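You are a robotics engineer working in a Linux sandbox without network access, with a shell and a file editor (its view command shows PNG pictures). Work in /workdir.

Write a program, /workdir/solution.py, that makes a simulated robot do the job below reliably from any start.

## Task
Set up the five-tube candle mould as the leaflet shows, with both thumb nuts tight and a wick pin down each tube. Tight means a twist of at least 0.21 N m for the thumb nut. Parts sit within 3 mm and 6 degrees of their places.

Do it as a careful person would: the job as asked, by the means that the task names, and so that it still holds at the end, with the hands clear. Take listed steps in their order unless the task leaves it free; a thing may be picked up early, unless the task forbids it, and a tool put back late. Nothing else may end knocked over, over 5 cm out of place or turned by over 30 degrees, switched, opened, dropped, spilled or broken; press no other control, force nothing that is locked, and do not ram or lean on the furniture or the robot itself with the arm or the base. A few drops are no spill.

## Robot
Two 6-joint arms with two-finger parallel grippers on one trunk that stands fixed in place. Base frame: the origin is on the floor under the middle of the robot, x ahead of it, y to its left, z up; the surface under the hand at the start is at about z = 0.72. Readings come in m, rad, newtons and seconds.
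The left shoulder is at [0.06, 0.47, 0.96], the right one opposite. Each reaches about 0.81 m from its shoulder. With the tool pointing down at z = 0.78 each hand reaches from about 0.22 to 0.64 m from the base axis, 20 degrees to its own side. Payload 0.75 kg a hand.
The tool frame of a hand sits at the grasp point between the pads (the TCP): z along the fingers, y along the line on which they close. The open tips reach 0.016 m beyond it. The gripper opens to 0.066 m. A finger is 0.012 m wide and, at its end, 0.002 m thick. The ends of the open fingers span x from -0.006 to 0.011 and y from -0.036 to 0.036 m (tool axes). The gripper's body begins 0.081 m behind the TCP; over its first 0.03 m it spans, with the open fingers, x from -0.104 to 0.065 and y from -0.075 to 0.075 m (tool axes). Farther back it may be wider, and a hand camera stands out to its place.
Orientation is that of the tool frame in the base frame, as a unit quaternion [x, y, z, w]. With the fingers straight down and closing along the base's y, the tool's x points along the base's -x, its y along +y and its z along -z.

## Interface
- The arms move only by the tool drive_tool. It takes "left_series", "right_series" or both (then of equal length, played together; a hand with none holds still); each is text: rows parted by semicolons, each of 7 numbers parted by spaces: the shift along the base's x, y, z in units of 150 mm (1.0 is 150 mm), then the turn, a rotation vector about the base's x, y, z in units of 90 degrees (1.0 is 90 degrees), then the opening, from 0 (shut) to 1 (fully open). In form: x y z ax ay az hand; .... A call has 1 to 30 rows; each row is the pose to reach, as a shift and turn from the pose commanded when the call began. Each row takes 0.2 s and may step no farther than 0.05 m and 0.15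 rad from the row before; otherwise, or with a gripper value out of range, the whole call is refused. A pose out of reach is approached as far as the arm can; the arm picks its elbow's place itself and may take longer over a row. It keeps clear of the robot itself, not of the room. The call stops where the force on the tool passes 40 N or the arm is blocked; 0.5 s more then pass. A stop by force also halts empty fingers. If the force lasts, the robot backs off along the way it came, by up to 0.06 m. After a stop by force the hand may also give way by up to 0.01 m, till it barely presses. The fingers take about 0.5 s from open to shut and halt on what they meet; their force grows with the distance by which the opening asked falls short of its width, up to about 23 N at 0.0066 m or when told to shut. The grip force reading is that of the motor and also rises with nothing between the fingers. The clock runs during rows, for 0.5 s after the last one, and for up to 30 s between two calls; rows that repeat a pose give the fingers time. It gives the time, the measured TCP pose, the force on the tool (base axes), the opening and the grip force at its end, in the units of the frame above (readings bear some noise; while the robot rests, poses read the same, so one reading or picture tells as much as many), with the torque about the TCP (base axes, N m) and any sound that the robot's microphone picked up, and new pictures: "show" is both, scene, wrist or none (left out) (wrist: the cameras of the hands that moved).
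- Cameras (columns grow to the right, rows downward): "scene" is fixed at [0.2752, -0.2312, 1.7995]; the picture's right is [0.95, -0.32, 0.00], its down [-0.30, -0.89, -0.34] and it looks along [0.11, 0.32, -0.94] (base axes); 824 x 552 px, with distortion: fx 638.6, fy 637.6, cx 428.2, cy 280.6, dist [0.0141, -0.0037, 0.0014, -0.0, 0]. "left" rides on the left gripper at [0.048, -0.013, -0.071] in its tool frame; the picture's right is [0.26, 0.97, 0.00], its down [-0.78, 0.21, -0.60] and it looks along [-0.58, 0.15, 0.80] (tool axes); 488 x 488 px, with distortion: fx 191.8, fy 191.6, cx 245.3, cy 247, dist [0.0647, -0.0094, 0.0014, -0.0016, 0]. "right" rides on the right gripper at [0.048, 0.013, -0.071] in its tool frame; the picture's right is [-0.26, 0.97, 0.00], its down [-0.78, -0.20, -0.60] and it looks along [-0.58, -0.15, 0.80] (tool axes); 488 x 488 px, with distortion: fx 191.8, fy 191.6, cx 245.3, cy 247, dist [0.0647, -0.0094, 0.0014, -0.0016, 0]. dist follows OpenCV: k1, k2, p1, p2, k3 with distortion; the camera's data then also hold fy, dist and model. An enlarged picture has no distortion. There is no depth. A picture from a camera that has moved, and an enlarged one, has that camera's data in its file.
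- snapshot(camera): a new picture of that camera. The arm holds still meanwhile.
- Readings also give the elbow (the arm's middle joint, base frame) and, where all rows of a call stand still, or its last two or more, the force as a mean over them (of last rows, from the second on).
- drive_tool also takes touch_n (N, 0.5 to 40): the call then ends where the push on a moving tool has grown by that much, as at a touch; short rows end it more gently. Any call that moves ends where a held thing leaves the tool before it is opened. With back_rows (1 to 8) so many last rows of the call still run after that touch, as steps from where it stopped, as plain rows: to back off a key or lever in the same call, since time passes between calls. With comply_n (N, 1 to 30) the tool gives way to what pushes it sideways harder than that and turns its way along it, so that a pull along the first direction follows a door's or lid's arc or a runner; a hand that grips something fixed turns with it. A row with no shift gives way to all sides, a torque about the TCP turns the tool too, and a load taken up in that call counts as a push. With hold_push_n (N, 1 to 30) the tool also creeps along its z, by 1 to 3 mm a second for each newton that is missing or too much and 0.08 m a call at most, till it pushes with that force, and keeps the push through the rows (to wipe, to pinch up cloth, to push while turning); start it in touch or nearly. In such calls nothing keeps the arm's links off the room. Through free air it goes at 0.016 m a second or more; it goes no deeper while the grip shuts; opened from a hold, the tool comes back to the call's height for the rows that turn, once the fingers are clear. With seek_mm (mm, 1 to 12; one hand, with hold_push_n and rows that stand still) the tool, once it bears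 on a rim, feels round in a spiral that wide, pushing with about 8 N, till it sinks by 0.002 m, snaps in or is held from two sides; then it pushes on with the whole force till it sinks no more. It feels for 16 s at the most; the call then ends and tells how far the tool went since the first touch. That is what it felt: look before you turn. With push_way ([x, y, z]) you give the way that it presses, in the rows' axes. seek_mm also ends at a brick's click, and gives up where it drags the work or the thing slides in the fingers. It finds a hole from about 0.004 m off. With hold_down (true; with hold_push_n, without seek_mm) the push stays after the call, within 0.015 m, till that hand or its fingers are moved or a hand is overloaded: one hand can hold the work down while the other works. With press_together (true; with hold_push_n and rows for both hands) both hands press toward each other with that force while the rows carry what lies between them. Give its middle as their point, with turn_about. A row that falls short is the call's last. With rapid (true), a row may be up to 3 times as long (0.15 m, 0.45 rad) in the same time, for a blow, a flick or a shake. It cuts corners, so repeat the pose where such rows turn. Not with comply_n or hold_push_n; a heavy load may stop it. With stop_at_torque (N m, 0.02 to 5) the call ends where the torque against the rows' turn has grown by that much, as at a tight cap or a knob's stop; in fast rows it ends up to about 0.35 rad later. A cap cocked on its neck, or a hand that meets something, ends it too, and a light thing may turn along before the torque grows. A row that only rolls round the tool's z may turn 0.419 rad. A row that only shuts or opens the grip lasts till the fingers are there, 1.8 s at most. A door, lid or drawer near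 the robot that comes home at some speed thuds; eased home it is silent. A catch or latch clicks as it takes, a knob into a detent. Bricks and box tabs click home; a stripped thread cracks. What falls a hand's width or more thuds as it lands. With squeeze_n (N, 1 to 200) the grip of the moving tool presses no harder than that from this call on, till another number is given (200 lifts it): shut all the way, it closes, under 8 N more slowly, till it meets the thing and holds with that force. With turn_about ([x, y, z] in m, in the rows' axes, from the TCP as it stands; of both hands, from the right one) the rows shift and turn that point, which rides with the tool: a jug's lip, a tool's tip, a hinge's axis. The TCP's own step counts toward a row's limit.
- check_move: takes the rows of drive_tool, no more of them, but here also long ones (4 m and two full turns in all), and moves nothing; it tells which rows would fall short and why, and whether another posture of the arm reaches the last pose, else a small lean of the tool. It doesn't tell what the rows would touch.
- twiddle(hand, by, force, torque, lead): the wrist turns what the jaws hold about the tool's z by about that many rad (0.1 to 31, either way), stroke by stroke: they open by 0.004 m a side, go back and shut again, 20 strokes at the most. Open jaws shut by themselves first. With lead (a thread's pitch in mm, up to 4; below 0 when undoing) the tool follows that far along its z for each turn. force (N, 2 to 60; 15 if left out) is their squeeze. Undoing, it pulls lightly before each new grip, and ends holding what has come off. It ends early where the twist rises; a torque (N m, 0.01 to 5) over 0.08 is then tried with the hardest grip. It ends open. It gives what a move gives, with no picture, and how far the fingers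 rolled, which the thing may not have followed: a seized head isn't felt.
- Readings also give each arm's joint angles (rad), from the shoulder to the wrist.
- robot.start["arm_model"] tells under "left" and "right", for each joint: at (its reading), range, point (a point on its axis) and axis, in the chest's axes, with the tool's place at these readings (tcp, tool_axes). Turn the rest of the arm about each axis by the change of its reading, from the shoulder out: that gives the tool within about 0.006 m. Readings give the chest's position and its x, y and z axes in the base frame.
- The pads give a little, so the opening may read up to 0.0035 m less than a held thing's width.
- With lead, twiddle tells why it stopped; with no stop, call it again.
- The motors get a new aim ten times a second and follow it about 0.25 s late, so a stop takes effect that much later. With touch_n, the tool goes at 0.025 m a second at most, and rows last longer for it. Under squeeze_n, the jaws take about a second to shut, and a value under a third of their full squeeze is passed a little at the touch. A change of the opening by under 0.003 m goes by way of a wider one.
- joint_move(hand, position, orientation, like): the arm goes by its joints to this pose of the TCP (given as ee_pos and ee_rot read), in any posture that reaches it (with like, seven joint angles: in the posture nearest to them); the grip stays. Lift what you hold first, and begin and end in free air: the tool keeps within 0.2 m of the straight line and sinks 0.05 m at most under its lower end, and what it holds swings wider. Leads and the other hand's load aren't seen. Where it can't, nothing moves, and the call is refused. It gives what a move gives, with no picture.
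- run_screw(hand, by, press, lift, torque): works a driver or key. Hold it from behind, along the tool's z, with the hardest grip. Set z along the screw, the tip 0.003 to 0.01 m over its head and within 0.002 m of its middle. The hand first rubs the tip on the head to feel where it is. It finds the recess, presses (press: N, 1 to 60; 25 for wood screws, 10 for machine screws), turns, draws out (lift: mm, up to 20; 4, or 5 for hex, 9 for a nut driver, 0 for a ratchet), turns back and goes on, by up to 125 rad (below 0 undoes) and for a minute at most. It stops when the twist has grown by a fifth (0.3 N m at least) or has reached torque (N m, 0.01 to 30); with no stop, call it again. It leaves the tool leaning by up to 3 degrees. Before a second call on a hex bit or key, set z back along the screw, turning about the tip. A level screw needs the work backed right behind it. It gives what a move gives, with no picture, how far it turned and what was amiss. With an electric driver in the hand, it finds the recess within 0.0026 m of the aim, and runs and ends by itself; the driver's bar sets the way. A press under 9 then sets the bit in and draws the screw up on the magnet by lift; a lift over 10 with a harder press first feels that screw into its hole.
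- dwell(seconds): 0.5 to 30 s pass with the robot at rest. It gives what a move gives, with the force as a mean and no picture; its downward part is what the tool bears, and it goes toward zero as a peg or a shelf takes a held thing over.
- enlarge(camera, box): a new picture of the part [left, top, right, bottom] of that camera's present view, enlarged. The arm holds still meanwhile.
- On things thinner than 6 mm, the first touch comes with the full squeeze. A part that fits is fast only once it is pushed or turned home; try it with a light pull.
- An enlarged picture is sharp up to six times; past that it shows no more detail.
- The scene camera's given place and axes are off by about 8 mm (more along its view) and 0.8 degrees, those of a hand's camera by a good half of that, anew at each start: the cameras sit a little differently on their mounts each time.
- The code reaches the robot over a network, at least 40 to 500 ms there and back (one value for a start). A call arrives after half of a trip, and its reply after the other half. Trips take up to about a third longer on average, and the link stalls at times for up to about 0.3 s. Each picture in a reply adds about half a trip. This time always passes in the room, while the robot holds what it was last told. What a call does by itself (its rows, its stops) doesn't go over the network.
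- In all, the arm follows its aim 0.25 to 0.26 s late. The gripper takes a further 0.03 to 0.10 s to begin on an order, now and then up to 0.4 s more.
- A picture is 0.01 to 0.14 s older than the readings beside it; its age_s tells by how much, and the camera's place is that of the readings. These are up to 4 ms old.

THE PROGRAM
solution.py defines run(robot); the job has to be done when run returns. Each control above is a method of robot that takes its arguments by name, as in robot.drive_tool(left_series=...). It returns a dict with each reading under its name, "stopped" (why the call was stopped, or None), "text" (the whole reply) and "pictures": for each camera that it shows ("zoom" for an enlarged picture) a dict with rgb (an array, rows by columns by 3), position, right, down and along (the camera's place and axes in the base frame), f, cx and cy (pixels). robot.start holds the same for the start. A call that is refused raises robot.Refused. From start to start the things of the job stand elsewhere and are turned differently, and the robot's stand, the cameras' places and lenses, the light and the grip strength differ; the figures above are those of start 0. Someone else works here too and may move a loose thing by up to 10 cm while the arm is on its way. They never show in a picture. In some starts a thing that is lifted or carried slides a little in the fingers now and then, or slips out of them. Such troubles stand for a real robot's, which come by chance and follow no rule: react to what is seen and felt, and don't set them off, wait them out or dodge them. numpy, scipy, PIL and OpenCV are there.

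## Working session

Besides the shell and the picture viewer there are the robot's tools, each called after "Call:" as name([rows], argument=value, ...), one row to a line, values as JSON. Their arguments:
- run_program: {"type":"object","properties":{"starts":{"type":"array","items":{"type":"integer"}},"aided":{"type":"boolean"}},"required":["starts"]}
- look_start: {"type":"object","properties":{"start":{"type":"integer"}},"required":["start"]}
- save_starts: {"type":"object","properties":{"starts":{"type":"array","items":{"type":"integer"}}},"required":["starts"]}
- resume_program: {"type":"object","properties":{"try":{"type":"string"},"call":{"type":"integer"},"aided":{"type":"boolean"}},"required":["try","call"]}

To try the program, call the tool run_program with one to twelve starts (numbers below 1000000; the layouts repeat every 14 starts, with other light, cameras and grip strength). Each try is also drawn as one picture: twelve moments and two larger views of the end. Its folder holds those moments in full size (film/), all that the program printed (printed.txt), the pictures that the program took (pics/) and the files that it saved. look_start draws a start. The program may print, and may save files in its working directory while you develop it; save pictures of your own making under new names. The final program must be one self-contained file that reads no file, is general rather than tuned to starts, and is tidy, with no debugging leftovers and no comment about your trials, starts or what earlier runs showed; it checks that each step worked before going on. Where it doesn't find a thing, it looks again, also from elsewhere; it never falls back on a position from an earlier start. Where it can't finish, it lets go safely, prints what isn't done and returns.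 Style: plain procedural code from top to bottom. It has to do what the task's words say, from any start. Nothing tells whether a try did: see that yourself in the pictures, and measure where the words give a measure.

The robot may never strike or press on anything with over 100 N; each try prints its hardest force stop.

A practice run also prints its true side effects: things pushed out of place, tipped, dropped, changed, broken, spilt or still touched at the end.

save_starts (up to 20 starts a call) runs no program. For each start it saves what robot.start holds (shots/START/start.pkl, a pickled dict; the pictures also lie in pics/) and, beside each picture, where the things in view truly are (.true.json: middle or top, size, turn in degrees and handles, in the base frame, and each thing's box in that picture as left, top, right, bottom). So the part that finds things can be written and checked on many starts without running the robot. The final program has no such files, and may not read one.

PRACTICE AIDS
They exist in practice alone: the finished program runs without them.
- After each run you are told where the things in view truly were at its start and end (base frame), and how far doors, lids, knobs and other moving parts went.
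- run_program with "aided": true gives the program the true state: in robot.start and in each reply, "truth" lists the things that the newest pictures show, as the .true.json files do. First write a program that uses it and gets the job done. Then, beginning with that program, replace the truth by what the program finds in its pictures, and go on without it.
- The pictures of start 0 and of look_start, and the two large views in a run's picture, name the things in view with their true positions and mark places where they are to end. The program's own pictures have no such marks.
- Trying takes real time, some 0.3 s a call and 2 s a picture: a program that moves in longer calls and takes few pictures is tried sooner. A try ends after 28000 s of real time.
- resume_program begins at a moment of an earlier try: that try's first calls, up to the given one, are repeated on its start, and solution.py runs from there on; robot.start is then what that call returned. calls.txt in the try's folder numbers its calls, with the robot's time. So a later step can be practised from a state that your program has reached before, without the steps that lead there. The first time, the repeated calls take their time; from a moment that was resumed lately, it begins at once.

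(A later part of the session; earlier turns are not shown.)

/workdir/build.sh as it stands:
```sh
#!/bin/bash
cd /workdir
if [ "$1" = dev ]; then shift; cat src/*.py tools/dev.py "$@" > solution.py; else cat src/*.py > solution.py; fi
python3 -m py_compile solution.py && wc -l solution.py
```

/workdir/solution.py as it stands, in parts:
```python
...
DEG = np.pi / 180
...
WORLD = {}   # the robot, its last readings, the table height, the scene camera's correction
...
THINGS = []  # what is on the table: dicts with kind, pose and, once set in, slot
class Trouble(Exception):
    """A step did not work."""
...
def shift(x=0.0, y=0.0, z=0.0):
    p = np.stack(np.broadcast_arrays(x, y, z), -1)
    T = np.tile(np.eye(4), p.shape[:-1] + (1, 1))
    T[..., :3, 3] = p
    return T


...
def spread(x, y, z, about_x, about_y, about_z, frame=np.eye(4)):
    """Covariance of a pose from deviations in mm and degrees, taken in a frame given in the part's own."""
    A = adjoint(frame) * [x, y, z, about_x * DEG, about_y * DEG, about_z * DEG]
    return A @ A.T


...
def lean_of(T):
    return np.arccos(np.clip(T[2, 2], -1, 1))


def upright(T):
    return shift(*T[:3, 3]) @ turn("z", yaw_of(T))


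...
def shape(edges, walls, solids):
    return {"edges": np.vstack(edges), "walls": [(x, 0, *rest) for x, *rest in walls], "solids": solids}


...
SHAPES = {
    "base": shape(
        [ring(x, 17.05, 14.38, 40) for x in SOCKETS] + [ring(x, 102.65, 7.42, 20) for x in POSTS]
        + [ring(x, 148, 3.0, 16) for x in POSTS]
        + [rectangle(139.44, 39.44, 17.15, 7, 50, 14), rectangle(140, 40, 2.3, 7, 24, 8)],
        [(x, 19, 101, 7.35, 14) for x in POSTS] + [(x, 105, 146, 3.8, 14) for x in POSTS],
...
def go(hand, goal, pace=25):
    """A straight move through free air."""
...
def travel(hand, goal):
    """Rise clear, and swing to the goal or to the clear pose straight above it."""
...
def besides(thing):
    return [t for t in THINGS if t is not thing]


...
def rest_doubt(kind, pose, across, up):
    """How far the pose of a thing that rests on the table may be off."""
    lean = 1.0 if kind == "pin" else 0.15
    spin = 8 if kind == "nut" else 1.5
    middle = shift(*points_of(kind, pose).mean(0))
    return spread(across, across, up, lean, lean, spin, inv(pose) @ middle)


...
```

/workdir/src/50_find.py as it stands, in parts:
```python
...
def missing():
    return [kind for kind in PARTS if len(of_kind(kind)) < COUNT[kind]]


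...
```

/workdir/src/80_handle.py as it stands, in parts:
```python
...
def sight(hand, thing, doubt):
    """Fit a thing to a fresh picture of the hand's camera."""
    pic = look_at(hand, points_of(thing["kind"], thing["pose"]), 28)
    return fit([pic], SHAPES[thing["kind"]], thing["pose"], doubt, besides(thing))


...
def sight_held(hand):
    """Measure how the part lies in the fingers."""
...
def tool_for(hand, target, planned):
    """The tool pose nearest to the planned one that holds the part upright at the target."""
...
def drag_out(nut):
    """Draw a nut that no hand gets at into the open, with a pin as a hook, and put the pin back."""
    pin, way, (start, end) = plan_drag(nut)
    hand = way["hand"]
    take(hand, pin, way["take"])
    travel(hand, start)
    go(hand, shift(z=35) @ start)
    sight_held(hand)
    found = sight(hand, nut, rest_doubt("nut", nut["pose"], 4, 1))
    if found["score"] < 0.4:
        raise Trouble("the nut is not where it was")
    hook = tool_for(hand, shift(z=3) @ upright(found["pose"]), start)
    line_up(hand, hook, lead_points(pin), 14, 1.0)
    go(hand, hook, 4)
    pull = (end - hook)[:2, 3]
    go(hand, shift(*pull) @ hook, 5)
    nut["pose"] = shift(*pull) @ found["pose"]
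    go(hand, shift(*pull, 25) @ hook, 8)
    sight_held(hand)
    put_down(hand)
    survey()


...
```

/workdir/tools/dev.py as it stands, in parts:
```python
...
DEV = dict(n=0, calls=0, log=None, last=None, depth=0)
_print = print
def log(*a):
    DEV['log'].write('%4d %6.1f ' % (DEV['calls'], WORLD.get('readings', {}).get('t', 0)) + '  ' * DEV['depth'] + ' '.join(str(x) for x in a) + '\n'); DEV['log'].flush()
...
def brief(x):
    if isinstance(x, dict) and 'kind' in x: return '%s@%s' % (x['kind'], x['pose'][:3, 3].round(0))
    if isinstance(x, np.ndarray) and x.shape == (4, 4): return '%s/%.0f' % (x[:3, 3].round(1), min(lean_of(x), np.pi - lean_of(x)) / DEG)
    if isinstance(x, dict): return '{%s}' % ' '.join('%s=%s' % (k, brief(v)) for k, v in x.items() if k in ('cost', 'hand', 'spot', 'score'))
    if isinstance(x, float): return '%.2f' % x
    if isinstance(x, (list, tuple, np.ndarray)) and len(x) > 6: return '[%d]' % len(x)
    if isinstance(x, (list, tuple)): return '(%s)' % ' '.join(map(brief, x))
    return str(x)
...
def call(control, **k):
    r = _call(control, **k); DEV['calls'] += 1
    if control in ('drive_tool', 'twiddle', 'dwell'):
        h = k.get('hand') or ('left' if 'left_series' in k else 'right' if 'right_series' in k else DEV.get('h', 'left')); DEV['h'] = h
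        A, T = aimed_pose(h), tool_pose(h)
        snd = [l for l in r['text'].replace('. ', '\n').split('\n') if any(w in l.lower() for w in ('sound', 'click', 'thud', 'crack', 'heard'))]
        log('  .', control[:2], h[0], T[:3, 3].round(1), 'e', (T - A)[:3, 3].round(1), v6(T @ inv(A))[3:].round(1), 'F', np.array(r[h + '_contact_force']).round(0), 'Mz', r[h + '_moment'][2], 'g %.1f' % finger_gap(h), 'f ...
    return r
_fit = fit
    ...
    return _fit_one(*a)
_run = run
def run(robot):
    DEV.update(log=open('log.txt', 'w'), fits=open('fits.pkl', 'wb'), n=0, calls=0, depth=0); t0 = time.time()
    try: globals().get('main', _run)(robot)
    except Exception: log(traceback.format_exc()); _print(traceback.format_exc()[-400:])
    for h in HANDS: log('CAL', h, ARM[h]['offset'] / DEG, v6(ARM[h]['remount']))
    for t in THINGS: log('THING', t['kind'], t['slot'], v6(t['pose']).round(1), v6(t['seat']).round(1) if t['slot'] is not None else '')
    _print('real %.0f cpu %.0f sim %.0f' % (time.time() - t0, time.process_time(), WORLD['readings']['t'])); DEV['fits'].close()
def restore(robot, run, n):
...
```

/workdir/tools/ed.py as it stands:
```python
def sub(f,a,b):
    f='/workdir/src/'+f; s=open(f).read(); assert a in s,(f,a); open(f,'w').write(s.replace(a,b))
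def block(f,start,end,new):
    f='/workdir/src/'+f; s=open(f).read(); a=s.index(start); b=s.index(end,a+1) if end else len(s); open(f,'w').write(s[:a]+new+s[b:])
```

```bash
cd /workdir; python3 - <<'E'
exec(open('tools/ed.py').read())
sub('80_handle.py','''    travel(hand, start)
    go(hand, shift(z=35) @ start)
    sight_held(hand)
    found = sight(hand, nut, rest_doubt("nut", nut["pose"], 4, 1))
    if found["score"] < 0.4:
        raise Trouble("the nut is not where it was")
    hook = tool_for(hand, shift(z=3) @ upright(found["pose"]), start)
    line_up''','''    travel(hand, start)
    go(hand, shift(z=35) @ start)
    sight_held(hand)
    hook = tool_for(hand, shift(z=3) @ upright(nut["pose"]), start)
    line_up''')
sub('80_handle.py','''shift(*pull) @ found["pose"]''','''shift(*pull) @ nut["pose"]''')
s=open('tools/dev.py').read()
s=s.replace("DEV['calls'] += 1\n    if control in","DEV['calls'] += 1\n    for u in r.get('truth') or (): DEV.setdefault('truth', {})[u['name']] = u\n    if control in")
s=s.replace("_run = run\n","""_take_stock = take_stock
def take_stock(pic, *a):
    before = {id(t) for t in THINGS}; keep = list(THINGS); _take_stock(pic, *a)
    log('STOCK gone', *[brief(t) for t in keep if id(t) not in map(id, THINGS)], 'new', *[brief(t) + '/%.0f' % (lean_of(t['pose']) / DEG) for t in THINGS if id(t) not in before and len(before) > 1], 'missing', missing())
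    if pic['rgb'].shape[1] > 900:
        cv2.imwrite('o%04d.jpg' % DEV['calls'], pic['rgb'][..., ::-1], [1, 92])
        pickle.dump(({k: v for k, v in pic.items() if k != 'smooth'}, keep, WORLD['table']), open('o%04d.pkl' % DEV['calls'], 'wb'))
        log('SET', *['%s%.2f/%d' % (t['kind'][:2], f['score'], f['count']) for t in THINGS if t['slot'] is not None for f in [_fit([pic], SHAPES[t['kind']], t['pose'], spread(1, 1, .5, .3, .3, 8 if t['kind'] == 'nut' else .3), besides(t), 6)]])
_run = run
""")
s=s.replace("    _print('real","    for u in DEV.get('truth', {}).values(): log('TRUE', u['name'], u.get('centre'), u.get('size'))\n    _print('real")
open('tools/dev.py','w').write(s)
E
./build.sh dev; python3 -m pyflakes solution.py 2>/dev/null | head; head -c 600 shots/0/pics/*scene.true.json
```

```text
1791 solution.py
{"time_s": 0.0, "things": [{"name": "mould base", "centre": [0.51, 0.097, 0.794], "size": [0.28, 0.08, 0.148], "yaw": -89.0, "tilt": 0, "foot_top_z": [0.72, 0.868], "box": [446, 178, 545, 352]}, {"name": "tip seal", "centre": [0.51, 0.387, 0.735], "size": [0.026, 0.026, 0.03], "yaw": 94.0, "tilt": 0, "foot_top_z": [0.72, 0.75], "box": [433, 129, 447, 147]}, {"name": "mould tube", "centre": [0.714, 0.343, 0.76], "size": [0.024, 0.024, 0.08], "yaw": -38.0, "tilt": 0, "foot_top_z": [0.72, 0.8], "box": [540, 101, 560, 136]}, {"name": "wick pin", "centre": [0.524, -0.13, 0.785], "size": [0.013, 0.0
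```

```bash
cd /workdir && ls && wc -l src/*.py tools/dev.py && cat tools/dev.py
```

```text
__pycache__
build.sh
exp
pics
runs
shots
solution.py
src
start0
tools
v
  137 src/10_core.py
  138 src/20_shapes.py
  157 src/30_fit.py
  148 src/40_robot.py
  215 src/45_move.py
  200 src/50_find.py
   97 src/60_calibrate.py
  217 src/70_plan.py
  286 src/80_handle.py
  109 src/90_run.py
   87 tools/dev.py
 1791 total


# ================================================================ DEV ONLY
import time, pickle, traceback, os
np.set_printoptions(precision=2, suppress=True, linewidth=220)
cv2.setNumThreads(1)
DEV = dict(n=0, calls=0, log=None, last=None, depth=0)
_print = print
def log(*a):
    DEV['log'].write('%4d %6.1f ' % (DEV['calls'], WORLD.get('readings', {}).get('t', 0)) + '  ' * DEV['depth'] + ' '.join(str(x) for x in a) + '\n'); DEV['log'].flush()
def print(*a):
    log('PRINT', *a); _print(*(str(x)[:100] for x in a))
def v6(T): return to_vector(T) * [1, 1, 1, 57.3, 57.3, 57.3]
def brief(x):
    if isinstance(x, dict) and 'kind' in x: return '%s@%s' % (x['kind'], x['pose'][:3, 3].round(0))
    if isinstance(x, np.ndarray) and x.shape == (4, 4): return '%s/%.0f' % (x[:3, 3].round(1), min(lean_of(x), np.pi - lean_of(x)) / DEG)
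    if isinstance(x, dict): return '{%s}' % ' '.join('%s=%s' % (k, brief(v)) for k, v in x.items() if k in ('cost', 'hand', 'spot', 'score'))
    if isinstance(x, float): return '%.2f' % x
    if isinstance(x, (list, tuple, np.ndarray)) and len(x) > 6: return '[%d]' % len(x)
    if isinstance(x, (list, tuple)): return '(%s)' % ' '.join(map(brief, x))
    return str(x)
def traced(name):
    f = globals().get(name)
    if f is None: return
    def g(*a, **k):
        log('>' + name, *map(brief, a)); DEV['depth'] += 1
        try: r = f(*a, **k)
        finally: DEV['depth'] -= 1
        if r is not None: log('<' + name, brief(r))
        return r
    globals()[name] = g
_call = call
def call(control, **k):
    r = _call(control, **k); DEV['calls'] += 1
    for u in r.get('truth') or (): DEV.setdefault('truth', {})[u['name']] = u
    if control in ('drive_tool', 'twiddle', 'dwell'):
        h = k.get('hand') or ('left' if 'left_series' in k else 'right' if 'right_series' in k else DEV.get('h', 'left')); DEV['h'] = h
        A, T = aimed_pose(h), tool_pose(h)
        snd = [l for l in r['text'].replace('. ', '\n').split('\n') if any(w in l.lower() for w in ('sound', 'click', 'thud', 'crack', 'heard'))]
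        log('  .', control[:2], h[0], T[:3, 3].round(1), 'e', (T - A)[:3, 3].round(1), v6(T @ inv(A))[3:].round(1), 'F', np.array(r[h + '_contact_force']).round(0), 'Mz', r[h + '_moment'][2], 'g %.1f' % finger_gap(h), 'f %.0f' % r[h + '_finger_force'], r['stopped'] or '', *snd)
    return r
_fit = fit
def fit(pics, form, prior, cov, others=(), draws=24):
    r = _fit(pics, form, prior, cov, others, draws); pic = pics[0]
    if pic['rgb'].shape[1] < 900:
        DEV['n'] += 1; z = 1.5
        im = cv2.resize(pic['rgb'][..., ::-1], None, fx=z, fy=z, interpolation=cv2.INTER_CUBIC)
        for u in project(pic, apply(r['pose'], visible_edges(pic, form, r['pose'], others)[:, :3])):
            cv2.circle(im, tuple(int(v) for v in np.round(((u + .5) * z - .5) * 16)), 12, (0, 255, 255), -1, cv2.LINE_AA, 4)
        cv2.putText(im, '%d %.2f' % (DEV['n'], r['score']), (4, 26), 0, .9, (255, 0, 255), 2)
        cv2.imwrite('f%03d.jpg' % DEV['n'], im, [1, 85])
        pickle.dump(dict(pic={k: v for k, v in pic.items() if k != 'smooth'}, form=form, prior=prior, cov=cov, others=list(others), draws=draws, result=r), DEV['fits'])
        log('  fit f%03d score %.2f n %d d' % (DEV['n'], r['score'], r['count']), v6(inv(prior) @ r['pose']).round(1))
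    return r
for _n in 'calibrate survey take set_in set_down sight_seat line_up lower let_go sight_held sight_mould plan_halt screw_down lay_ready park check_seat push_home plan_strokes put_down look_closer drag_out make_room in_the_way find_mould stand_up plan_pass'.split(): traced(_n)
_fit_one = fit_one
def fit_one(*a):
    pickle.dump(dict(ARM=ARM, THINGS=THINGS, WORLD={k: v for k, v in WORLD.items() if k not in ('robot', 'readings', 'overview')}), open('state%04d.pkl' % DEV['calls'], 'wb'))
    log('STEP', *a)
    return _fit_one(*a)
_take_stock = take_stock
def take_stock(pic, *a):
    before = {id(t) for t in THINGS}; keep = list(THINGS); _take_stock(pic, *a)
    log('STOCK gone', *[brief(t) for t in keep if id(t) not in map(id, THINGS)], 'new', *[brief(t) + '/%.0f' % (lean_of(t['pose']) / DEG) for t in THINGS if id(t) not in before and len(before) > 1], 'missing', missing())
    if pic['rgb'].shape[1] > 900:
        cv2.imwrite('o%04d.jpg' % DEV['calls'], pic['rgb'][..., ::-1], [1, 92])
        pickle.dump(({k: v for k, v in pic.items() if k != 'smooth'}, keep, WORLD['table']), open('o%04d.pkl' % DEV['calls'], 'wb'))
        log('SET', *['%s%.2f/%d' % (t['kind'][:2], f['score'], f['count']) for t in THINGS if t['slot'] is not None for f in [_fit([pic], SHAPES[t['kind']], t['pose'], spread(1, 1, .5, .3, .3, 8 if t['kind'] == 'nut' else .3), besides(t), 6)]])
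_run = run
def run(robot):
    DEV.update(log=open('log.txt', 'w'), fits=open('fits.pkl', 'wb'), n=0, calls=0, depth=0); t0 = time.time()
    try: globals().get('main', _run)(robot)
    except Exception: log(traceback.format_exc()); _print(traceback.format_exc()[-400:])
    for h in HANDS: log('CAL', h, ARM[h]['offset'] / DEG, v6(ARM[h]['remount']))
    for t in THINGS: log('THING', t['kind'], t['slot'], v6(t['pose']).round(1), v6(t['seat']).round(1) if t['slot'] is not None else '')
    for u in DEV.get('truth', {}).values(): log('TRUE', u['name'], u.get('centre'), u.get('size'))
    _print('real %.0f cpu %.0f sim %.0f' % (time.time() - t0, time.process_time(), WORLD['readings']['t'])); DEV['fits'].close()
def restore(robot, run, n):
    st = pickle.load(open('/workdir/runs/%s/state%04d.pkl' % (run, n), 'rb'))
    ARM.update(st['ARM']); THINGS[:] = st['THINGS']; WORLD.update(st['WORLD']); WORLD.update(robot=robot, readings=dict(robot.start))
    if 'lenses' not in st: st['lenses'] = {c: robot.snapshot(camera=c)['pictures'][c] for c in ('scene', 'left', 'right')}; DEV['calls'] += 3
    robot.start['pictures'] = st['lenses']
    for h in HANDS: take_bearings(h)
def load_fit(run, n):
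    f = open('/workdir/runs/%s/fits.pkl' % run, 'rb')
    for i in range(n): d = pickle.load(f)
    return d
```

```bash
cd /workdir && cat src/10_core.py src/20_shapes.py src/30_fit.py
```

```text
"""Set up the five-tube candle mould: seals, tubes, trough, wick bar, thumb nuts, wick pins.

The program calibrates both arms and all cameras on the mould base, finds each part by fitting
its edges to the pictures, and sets it in under the eye of the hand's camera.
Lengths are in mm, angles in rad, and poses are 4 x 4 matrices in the robot's base frame.
"""
import cv2
import numpy as np
from numpy.linalg import inv, norm
from scipy.ndimage import maximum_filter
from scipy.optimize import least_squares
from scipy.spatial import ConvexHull
from scipy.spatial.transform import Rotation

DEG = np.pi / 180
HANDS = ("left", "right")
SIDE = {"left": -1, "right": 1}
FULL_GAP = 66.0
CLEAR_HEIGHT = 175.0
UP = np.array([0.0, 0.0, 1.0])

WORLD = {}   # the robot, its last readings, the table height, the scene camera's correction
ARM = {}     # for each hand: link lengths, calibration, what it was last told, what it holds
THINGS = []  # what is on the table: dicts with kind, pose and, once set in, slot


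class Trouble(Exception):
    """A step did not work."""


# ---------------------------------------------------------------- poses

def shift(x=0.0, y=0.0, z=0.0):
    p = np.stack(np.broadcast_arrays(x, y, z), -1)
    T = np.tile(np.eye(4), p.shape[:-1] + (1, 1))
    T[..., :3, 3] = p
    return T


def turn(axis, angle):
    i, j = {"x": (1, 2), "y": (2, 0), "z": (0, 1)}[axis]
    T = np.tile(np.eye(4), np.shape(angle) + (1, 1))
    T[..., i, i] = T[..., j, j] = np.cos(angle)
    T[..., j, i] = np.sin(angle)
    T[..., i, j] = -np.sin(angle)
    return T


def to_pose(x):
    """Pose from a shift and a rotation vector."""
    T = shift(*x[:3])
    T[:3, :3] = Rotation.from_rotvec(x[3:6]).as_matrix()
    return T


def to_vector(T):
    return np.r_[T[:3, 3], Rotation.from_matrix(T[:3, :3]).as_rotvec()]


def apply(T, points):
    return np.asarray(points, float) @ T[:3, :3].T + T[:3, 3]


def adjoint(T):
    A = np.zeros((6, 6))
    A[:3, :3] = A[3:, 3:] = T[:3, :3]
    A[:3, 3:] = np.cross(T[:3, 3], T[:3, :3].T).T
    return A


def spread(x, y, z, about_x, about_y, about_z, frame=np.eye(4)):
    """Covariance of a pose from deviations in mm and degrees, taken in a frame given in the part's own."""
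    A = adjoint(frame) * [x, y, z, about_x * DEG, about_y * DEG, about_z * DEG]
    return A @ A.T


def yaw_of(T):
    return np.arctan2(T[1, 0], T[0, 0])


def lean_of(T):
    return np.arccos(np.clip(T[2, 2], -1, 1))


def upright(T):
    return shift(*T[:3, 3]) @ turn("z", yaw_of(T))


# ---------------------------------------------------------------- kinematics

DOWN = turn("y", np.pi)
LINK_TO_TOOL = turn("y", np.pi / 2)
JOINT_LOW = np.array([-0.9, -0.9, 0.42, -1.6, 0.1, -2.95])
JOINT_HIGH = np.array([1.8, 1.21, 2.6, 1.6, 2.1, 2.95])


def links(hand, q):
    """Poses of the elbow, the wrist and the tool for joint angles q[..., 6]."""
    arm, s = ARM[hand], SIDE[hand]
    q = np.moveaxis(np.asarray(q, float), -1, 0)
    elbow = shift(*arm["shoulder"]) @ turn("z", s * q[0]) @ turn("y", q[1] + arm["crook"]) @ shift(z=arm["upper"])
    wrist = elbow @ turn("y", q[2] - arm["crook"] - np.pi / 2) @ shift(x=arm["fore"])
    tool = wrist @ turn("x", s * q[3]) @ turn("y", q[4]) @ turn("x", s * q[5]) @ shift(x=arm["hand"]) @ LINK_TO_TOOL
    return elbow, wrist, tool


def forward(hand, q):
    return links(hand, q)[2]


def inverse(hand, T):
    """Joint angles, elbow up, for tool poses T[..., 4, 4]."""
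    arm, s = ARM[hand], SIDE[hand]
    a, b = arm["upper"], arm["fore"]
    w = T[..., :3, 3] - T[..., :3, 2] * arm["hand"] - arm["shoulder"]
    d = np.clip(norm(w, axis=-1), 50, a + b - 1e-6)
    azimuth = np.arctan2(w[..., 1], w[..., 0])
    rise = np.arctan2(w[..., 2], norm(w[..., :2], axis=-1))
    q1 = np.pi / 2 - rise - np.arccos((a * a + d * d - b * b) / (2 * a * d)) - arm["crook"]
    q2 = np.pi - np.arccos((a * a + b * b - d * d) / (2 * a * b)) + arm["crook"]
    M = turn("y", np.pi / 2 - q1 - q2) @ turn("z", -azimuth) @ T @ LINK_TO_TOOL.T
    return np.stack([s * azimuth, q1, q2, s * np.arctan2(M[..., 1, 0], -M[..., 2, 0]),
                     np.arccos(np.clip(M[..., 0, 0], -1, 1)), s * np.arctan2(M[..., 0, 1], M[..., 0, 2])], -1)


def joint_room(hand, q):
    """How far true joint angles stay inside their range; negative where they leave it."""
    read = q - ARM[hand]["offset"]
    return np.minimum(read - JOINT_LOW, JOINT_HIGH - read).min(-1)


def jacobian(hand, q):
    """Motion of the tool, in its own axes, for a turn of each joint."""
    D = inv(forward(hand, q)) @ forward(hand, q + 1e-5 * np.eye(6))
    return np.array([D[:, 0, 3], D[:, 1, 3], D[:, 2, 3], D[:, 2, 1], D[:, 0, 2], D[:, 1, 0]]) / 1e-5


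# ---------------------------------------------------------------- shapes of the parts
# A shape has edges (rows of point and direction), round walls, whose outline depends on the
# viewpoint, and convex solids that hide what lies behind them. Its origin is under its middle.

SOCKETS = (-80, -40, 0, 40, 80)
POSTS = (-120, 120)


def ring(x, z, r, n, y=0.0):
    a = (np.arange(n) + 0.5) * 2 * np.pi / n
    return np.c_[x + r * np.cos(a), y + r * np.sin(a), np.full(n, z), -np.sin(a), np.cos(a), np.zeros(n)]


def segment(a, b, n):
    a, d = np.array(a, float), np.subtract(b, a)
    return np.c_[a + np.outer((np.arange(n) + 0.5) / n, d), np.tile(d / norm(d), (n, 1))]


def rectangle(x, y, z, corner, n_long, n_short):
    return np.vstack([segment((corner - x, s * y, z), (x - corner, s * y, z), n_long) for s in (1, -1)]
                     + [segment((s * x, corner - y, z), (s * x, y - corner, z), n_short) for s in (1, -1)])


def dodecagon(z, r):
    corners = [(r * np.cos(a), r * np.sin(a), z) for a in (np.arange(13) + 0.5) * np.pi / 6]
    return np.vstack([segment(a, b, 4) for a, b in zip(corners, corners[1:])])


def hull(points):
    return np.unique(ConvexHull(points).equations.round(5), axis=0)


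def slab(x0, x1, y0, y1, z0, z1, corner=0.0):
    return hull([(x + sx * a, y + sy * b, z) for x, sx in ((x0, 1), (x1, -1)) for y, sy in ((y0, 1), (y1, -1))
                 for z in (z0, z1) for a, b in ((corner, 0), (0, corner))])


def cone(x, z0, z1, r0, r1):
    return hull([(x + r * np.cos(a), r * np.sin(a), z) for z, r in ((z0, r0), (z1, r1))
                 for a in np.arange(16) * np.pi / 8])


def shape(edges, walls, solids):
    return {"edges": np.vstack(edges), "walls": [(x, 0, *rest) for x, *rest in walls], "solids": solids}


def merged(parts):
    """One shape from pairs of an upright part's kind and pose."""
    form = {"edges": np.zeros((0, 6)), "walls": [], "solids": []}
    for kind, T in parts:
        edges, (dx, dy, dz) = SHAPES[kind]["edges"], T[:3, 3]
        form["edges"] = np.vstack([form["edges"], np.c_[apply(T, edges[:, :3]), edges[:, 3:] @ T[:3, :3].T]])
        form["walls"] += [(x + dx, y + dy, z0 + dz, z1 + dz, r, n) for x, y, z0, z1, r, n in SHAPES[kind]["walls"]]
        form["solids"] += [planes @ inv(T) for planes in SHAPES[kind]["solids"]]
    return form


SHAPES = {
    "base": shape(
        [ring(x, 17.05, 14.38, 40) for x in SOCKETS] + [ring(x, 102.65, 7.42, 20) for x in POSTS]
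        + [ring(x, 148, 3.0, 16) for x in POSTS]
        + [rectangle(139.44, 39.44, 17.15, 7, 50, 14), rectangle(140, 40, 2.3, 7, 24, 8)],
        [(x, 19, 101, 7.35, 14) for x in POSTS] + [(x, 105, 146, 3.8, 14) for x in POSTS],
        [slab(-139.4, 139.4, -39.4, 39.4, 0, 17, 4)] + [cone(x, 5, 102.6, 7.3, 7.3) for x in POSTS]
        + [cone(x, 50, 147, 3.75, 3.75) for x in POSTS]),
    "seal": shape(
        [ring(0, 30, 7.96, 24), ring(0, 30, 8.6, 24), ring(0, 17.95, 13, 48), ring(0, 0.95, 13, 48)],
        [(0, 2, 17, 13, 8), (0, 20, 25, 9.8, 4)],
        [cone(0, 0, 17.9, 13, 13), cone(0, 5, 25, 9.8, 9.8), cone(0, 25, 30, 9.8, 8.6)]),
    "tube": shape(
        [ring(0, 80, 10.68, 40), ring(0, 80, 11.63, 40), ring(0, 0.4, 12, 40)],
        [(0, 2, 78, 11.95, 24)],
        [cone(0, 0, 79.8, 11.9, 11.9)]),
    "trough": shape(
        [ring(x, 10, 10.68, 32) for x in SOCKETS] + [ring(x, 10, 4.2, 24) for x in POSTS]
        + [rectangle(134.8, 24, 0.7, 6, 30, 8), rectangle(101.7, 23.75, 21.8, 4, 30, 8), rectangle(99, 20.25, 21.9, 1, 30, 8)]
        + [segment((s * 134.6, -18, 10), (s * 134.6, 18, 10), 10) for s in (1, -1)]
        + [segment((s * 106, t * 23.65, 10), (s * 129, t * 23.65, 10), 6) for s in (1, -1) for t in (1, -1)],
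        [],
        [slab(-134.6, 134.6, -23.6, 23.6, 0, 10, 3), slab(-101.7, 101.7, 20.3, 23.7, 1, 21.8),
         slab(-101.7, 101.7, -23.7, -20.3, 1, 21.8), slab(99, 101.7, -22, 22, 1, 21.8), slab(-101.7, -99, -22, 22, 1, 21.8)]),
    "bar": shape(
        [ring(x, 22, 4.42, 24) for x in SOCKETS] + [ring(x, 22, 4.2, 24) for x in POSTS]
        + [ring(x, 0.3, 8.95, 20) for x in POSTS] + [rectangle(131.6, 8.76, 22, 4, 50, 5), rectangle(132, 9, 14.9, 4, 24, 2)],
        [],
        [slab(-131.7, 131.7, -8.7, 8.7, 14, 22, 2)] + [cone(x, 0, 15, 8.9, 8.9) for x in POSTS]),
    "nut": shape(
        [ring(0, 14, 4.4, 24), dodecagon(14, 13.6), dodecagon(4.3, 14)],
        [(0, 5, 13, 13.8, 4)],
        [cone(0, 4, 14, 13.4, 13.4)]),
    "pin": shape(
        [ring(0, 123, 5.2, 16), ring(0, 121.8, 6.4, 24), ring(0, 105.5, 6.3, 24), ring(0, 1, 1.35, 40)],
        [(0, 106, 121, 6.4, 8), (0, 24, 104, 1.45, 20), (0, 2, 24, 1.45, 14)],
        [cone(0, 105, 121.8, 6.25, 6.25), cone(0, 1, 106, 1.45, 1.45)]),
    "rack": shape(
        [ring(28 * i, 20, 13.4, 32, 28 * (-1) ** (i + 1)) for i in range(-2, 3)]
        + [rectangle(79.7, 54.7, 20, 4, 30, 20), rectangle(80, 55, 0.4, 4, 16, 10)],
        [],
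        [slab(-79.7, 79.7, -54.7, 54.7, 0, 20, 2)]),
    "block": shape(
        [ring(25 * i, 46, 2.6, 6, 25 * (-1) ** (i + 1)) for i in range(-2, 3)]
        + [rectangle(70, 45, 46, 4, 30, 20), rectangle(70, 45, 0.4, 4, 16, 10)],
        [],
        [slab(-70, 70, -45, 45, 0, 46, 2)]),
    "cup": shape(
        [ring(0, 35, 27.7, 48), ring(0, 35, 26.2, 48), ring(0, 0.5, 27.7, 48)],
        [(0, 2, 33, 27.7, 12)],
        [cone(0, 0, 35, 27.7, 27.7)]),
}


def box_corners(x0, x1, y, z0, z1):
    return [(x, s * y, z) for x in (x0, x1) for s in (1, -1) for z in (z0, z1)]


def hand_pieces(gap):
    """Corners of the convex pieces of a hand in its tool frame: four of the fingers, then the body."""
    pieces = []
    for s in (1, -1):
        tip = [(x, s * (gap / 2 + y), 16) for x in (-4, 9) for y in (0, 2.5)]
        waist = [(x, s * (gap / 2 + y), -32) for x in (-22, 20) for y in (2, 25)]
        root = [(x, s * (gap / 2 + y), z) for x in (-28, 28) for y in (3, 27) for z in (-45, -62)]
        pieces += [tip + waist, waist + root]
    return pieces + [box_corners(-23, 23, 75, -100, -70), box_corners(-36, 36, 75, -106, -96),
                     box_corners(44, 66, 26, -112, -70), box_corners(-104, -55, 23, -130, -81),
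                     box_corners(-55, 44, 32, -200, -100)]


def fingertips(gap):
    """The outline of the fingertips as their own camera sees it."""
    edges = []
    for s in (1, -1):
        outer, back, corner, heel, inner = ((x, s * (gap / 2 + y), z) for x, y, z in (
            (8.25, 1.75, 16), (13.4, 13.3, -10), (8.25, -0.1, 16), (-1.65, -0.1, 16), (-10.8, 2.45, -10)))
        edges += [segment(outer, back, 20), segment(corner, heel, 10), segment(heel, inner, 20)]
    return shape(edges, [], [])


# ---------------------------------------------------------------- fitting shapes to pictures
# A picture is a dict with rgb, f, centre, pose (of the camera) and screens (what of the robot is in view).

def project(pic, points):
    Q = apply(inv(pic["pose"]), points)
    return Q[..., :2] / np.maximum(Q[..., 2:], 1.0) * pic["f"] + pic["centre"]


def onto_plane(pic, pixels, z):
    pixels = np.asarray(pixels, float)
    rays = np.concatenate([(pixels - pic["centre"]) / pic["f"], np.ones_like(pixels[..., :1])], -1) @ pic["pose"][:3, :3].T
    eye = pic["pose"][:3, 3]
    return eye + rays * (z - eye[2]) / np.minimum(rays[..., 2:], -1e-3)


def in_frame(pic, pixels, margin=3):
    return ((pixels > margin) & (pixels < np.array(pic["rgb"].shape[1::-1]) - 1 - margin)).all(-1)


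def outline(form, eye):
    edges = [form["edges"]]
    for x, y, z0, z1, r, n in form["walls"]:
        d = eye[:2] - [x, y]
        for a in np.arctan2(d[1], d[0]) + np.array([1, -1]) * np.arccos(min(1, r / norm(d))):
            u, v = x + r * np.cos(a), y + r * np.sin(a)
            edges.append(segment((u, v, z0), (u, v, z1), n))
    return np.vstack(edges)


def hidden(points, eye, solids, margin):
    """Which points have a solid, grown by margin, between them and the eye."""
    out = np.zeros(len(points), bool)
    for planes in solids:
        a = points @ planes[:, :3].T + planes[:, 3] - margin
        b = planes[:, :3] @ eye + planes[:, 3] - margin
        t = a / np.where(a == b, 1e-9, a - b)
        out |= np.where(a > b, t, 0).max(1, initial=0) < np.where(a < b, t, 1).min(1, initial=1)
    return out


def visible_edges(pic, form, T, others=()):
    eye = pic["pose"][:3, 3]
    edges = outline(form, apply(inv(T), eye))
    edges = edges[in_frame(pic, project(pic, apply(T, edges[:, :3])))]
    edges = edges[~hidden(edges[:, :3], apply(inv(T), eye), form["solids"], -0.15)]
    for pose, solids, margin in pic["screens"] + [(t["pose"], SHAPES[t["kind"]]["solids"], 0.6) for t in others]:
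        edges = edges[~hidden(apply(inv(pose) @ T, edges[:, :3]), apply(inv(pose), eye), solids, margin)]
    return edges


def edge_pixels(pic, edges, T):
    """Where the edge points fall in the picture, and the edges' normals there."""
    at = project(pic, apply(T, edges[:, :3]))
    along = project(pic, apply(T, edges[:, :3] + 0.01 * edges[:, 3:])) - at
    along /= norm(along, axis=1, keepdims=True) + 1e-12
    return at, np.c_[along[:, 1], -along[:, 0]]


def edge_jacobian(pic, edges, T, normals):
    """Motion of the edge points along the given picture directions for a change of the pose."""
    M = inv(pic["pose"]) @ T
    Q = apply(M, edges[:, :3])
    normals = np.broadcast_to(normals, (len(Q), 2))
    g = (np.c_[normals, -(normals * Q[:, :2]).sum(1) / Q[:, 2]] * pic["f"] / Q[:, 2:]) @ M[:3, :3]
    return np.c_[g, np.cross(edges[:, :3], g)]


def edge_candidates(pic, at, normals, reach):
    """Offsets and strengths (0 to 1) of the colour steps along each normal."""
    if "smooth" not in pic:
        pic["smooth"] = cv2.GaussianBlur(pic["rgb"].astype("f4"), (0, 0), 0.6)
    s = np.arange(-reach - 1, reach + 1.01, 0.5)
    line = at[:, None] + s[None, :, None] * normals[:, None]
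    aside = np.c_[-normals[:, 1], normals[:, 0]][:, None]
    colour = sum(cv2.remap(pic["smooth"], (line + k * aside).astype("f4"), None, cv2.INTER_LINEAR,
                           borderMode=cv2.BORDER_REPLICATE) for k in (-1.5, 0, 1.5)) / 3
    slope = norm(colour[:, 2:] - colour[:, :-2], axis=2)
    before, here, after = slope[:, :-2], slope[:, 1:-1], slope[:, 2:]
    peak = (here > before) & (here >= after) & (here > 4)
    offset = s[2:-2] + np.where(peak, 0.25 * (before - after) / np.minimum(before - 2 * here + after, -1e-6), 0)
    return offset, np.where(peak, here / (here + 12), 0)


def refine(pics, form, T, prior, cov, others=(), widths=(3, 2, 1.3, 0.9)):
    """Pull a pose onto the nearest edges. Gives the pose, its score (0 to 1) and what the pictures tell of it."""
    seen = [(pic, visible_edges(pic, form, T, others)) for pic in pics]
    seen = [(pic, edges) for pic, edges in seen if len(edges)]
    count = sum(len(edges) for _, edges in seen)
    if count < 12:
        return {"pose": T, "score": 0.0, "count": count, "info": np.zeros((6, 6))}
    stiffness = inv(cov)
    pic, edges = seen[0]
    shape_doubt = 0.13 * pic["f"] / np.median(norm(apply(inv(pic["pose"]) @ T, edges[:, :3]), axis=1))
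    for width in np.hypot(widths, shape_doubt):
        rows = []
        for pic, edges in seen:
            at, normals = edge_pixels(pic, edges, T)
            rows.append(edge_candidates(pic, at, normals, np.ceil(2.5 * width)) + (edge_jacobian(pic, edges, T, normals),))
        offset, strength, J = (np.vstack(column) for column in zip(*rows))
        x, away = np.zeros(6), to_vector(inv(prior) @ T)
        for _ in range(5):
            match = strength * np.exp(-0.5 * ((offset - (J @ x)[:, None]) / width) ** 2)
            best = (np.arange(count), match.argmax(1))
            weighted = J.T * match[best] / (2 * width) ** 2
            x = np.linalg.solve(weighted @ J + stiffness, weighted @ offset[best] - stiffness @ away)
        T = T @ to_pose(x)
    return {"pose": T, "score": match[best].mean(), "count": count, "info": weighted @ J}


def edge_directions(rgb, blur):
    """For each pixel the doubled angle of its edge as a vector, short where the edge is faint."""
    smooth = cv2.GaussianBlur(rgb.astype("f4"), (0, 0), 0.8)
    gx, gy = cv2.Sobel(smooth, -1, 1, 0) / 8, cv2.Sobel(smooth, -1, 0, 1) / 8
    field = np.dstack([(gx * gx - gy * gy).sum(2), 2 * (gx * gy).sum(2)])
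    return cv2.GaussianBlur(field / (norm(field, axis=2, keepdims=True) + 50), (0, 0), blur)


def fit(pics, form, prior, cov, others=(), draws=24):
    """Search the poses that cov allows about the prior in the first picture, and refine the best in all."""
    pic = pics[0]
    edges = visible_edges(pic, form, prior, others)
    expected = len(edges)
    if expected < 12:
        return refine(pics, form, prior, prior, cov, others)
    edges = edges[::1 + expected // 200]
    slide = np.array([edge_jacobian(pic, edges, prior, axis).mean(0) for axis in np.eye(2)])
    slide_cov = slide @ cov @ slide.T
    gain = cov @ slide.T @ inv(slide_cov)
    reach = np.clip(3.5 * np.sqrt(np.diag(slide_cov)) // 3, 1, 30)
    grid = 3 * np.stack(np.meshgrid(*(np.arange(-r, r + 1) for r in reach)), -1).reshape(-1, 2)
    grid = grid[((grid @ inv(slide_cov + np.eye(2))) * grid).sum(1) < 14]
    at = edge_pixels(pic, edges, prior)[0]
    low = np.maximum(at.min(0) - 3 * reach - 30, 0).astype(int)
    high = (at.max(0) + 3 * reach + 30).astype(int)
    field = edge_directions(pic["rgb"][low[1]:high[1], low[0]:high[0]], 1.8)
    random, root, guesses = np.random.default_rng(0), np.linalg.cholesky(cov), []
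    for i in range(draws):
        x = root @ random.normal(size=6) * min(i / 6, 1.2)
        T = prior @ to_pose(x - gain @ slide @ x)
        at, n = edge_pixels(pic, edges, T)
        found = cv2.remap(field, (grid[:, None] + at - low).astype("f4"), None, cv2.INTER_NEAREST)
        votes = found[..., 0] @ (n[:, 0] ** 2 - n[:, 1] ** 2) + found[..., 1] @ (2 * n[:, 0] * n[:, 1])
        guesses.append((votes.max(), T, at + grid[votes.argmax()]))
    starts = [prior]
    for _, T, target in sorted(guesses, key=lambda g: -g[0])[:max(2, draws // 4)]:
        for _ in range(3):
            J = np.vstack([edge_jacobian(pic, edges, T, axis) for axis in np.eye(2)]) / 8
            miss = (target - project(pic, apply(T, edges[:, :3]))).T.ravel() / 8
            T = T @ to_pose(np.linalg.solve(J.T @ J + inv(cov), J.T @ miss - inv(cov) @ to_vector(inv(prior) @ T)))
        starts.append(T)
    results = [refine([pic], form, T, prior, cov, others, (4, 2.5, 1.5, 1.1)) for T in starts]
    for r in results:
        away = to_vector(inv(prior) @ r["pose"])
        r["merit"] = r["score"] * min(1, r["count"] / expected + 0.1) - 0.002 * away @ inv(cov) @ away
    return refine(pics, form, max(results, key=lambda r: r["merit"])["pose"], prior, cov, others)
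```

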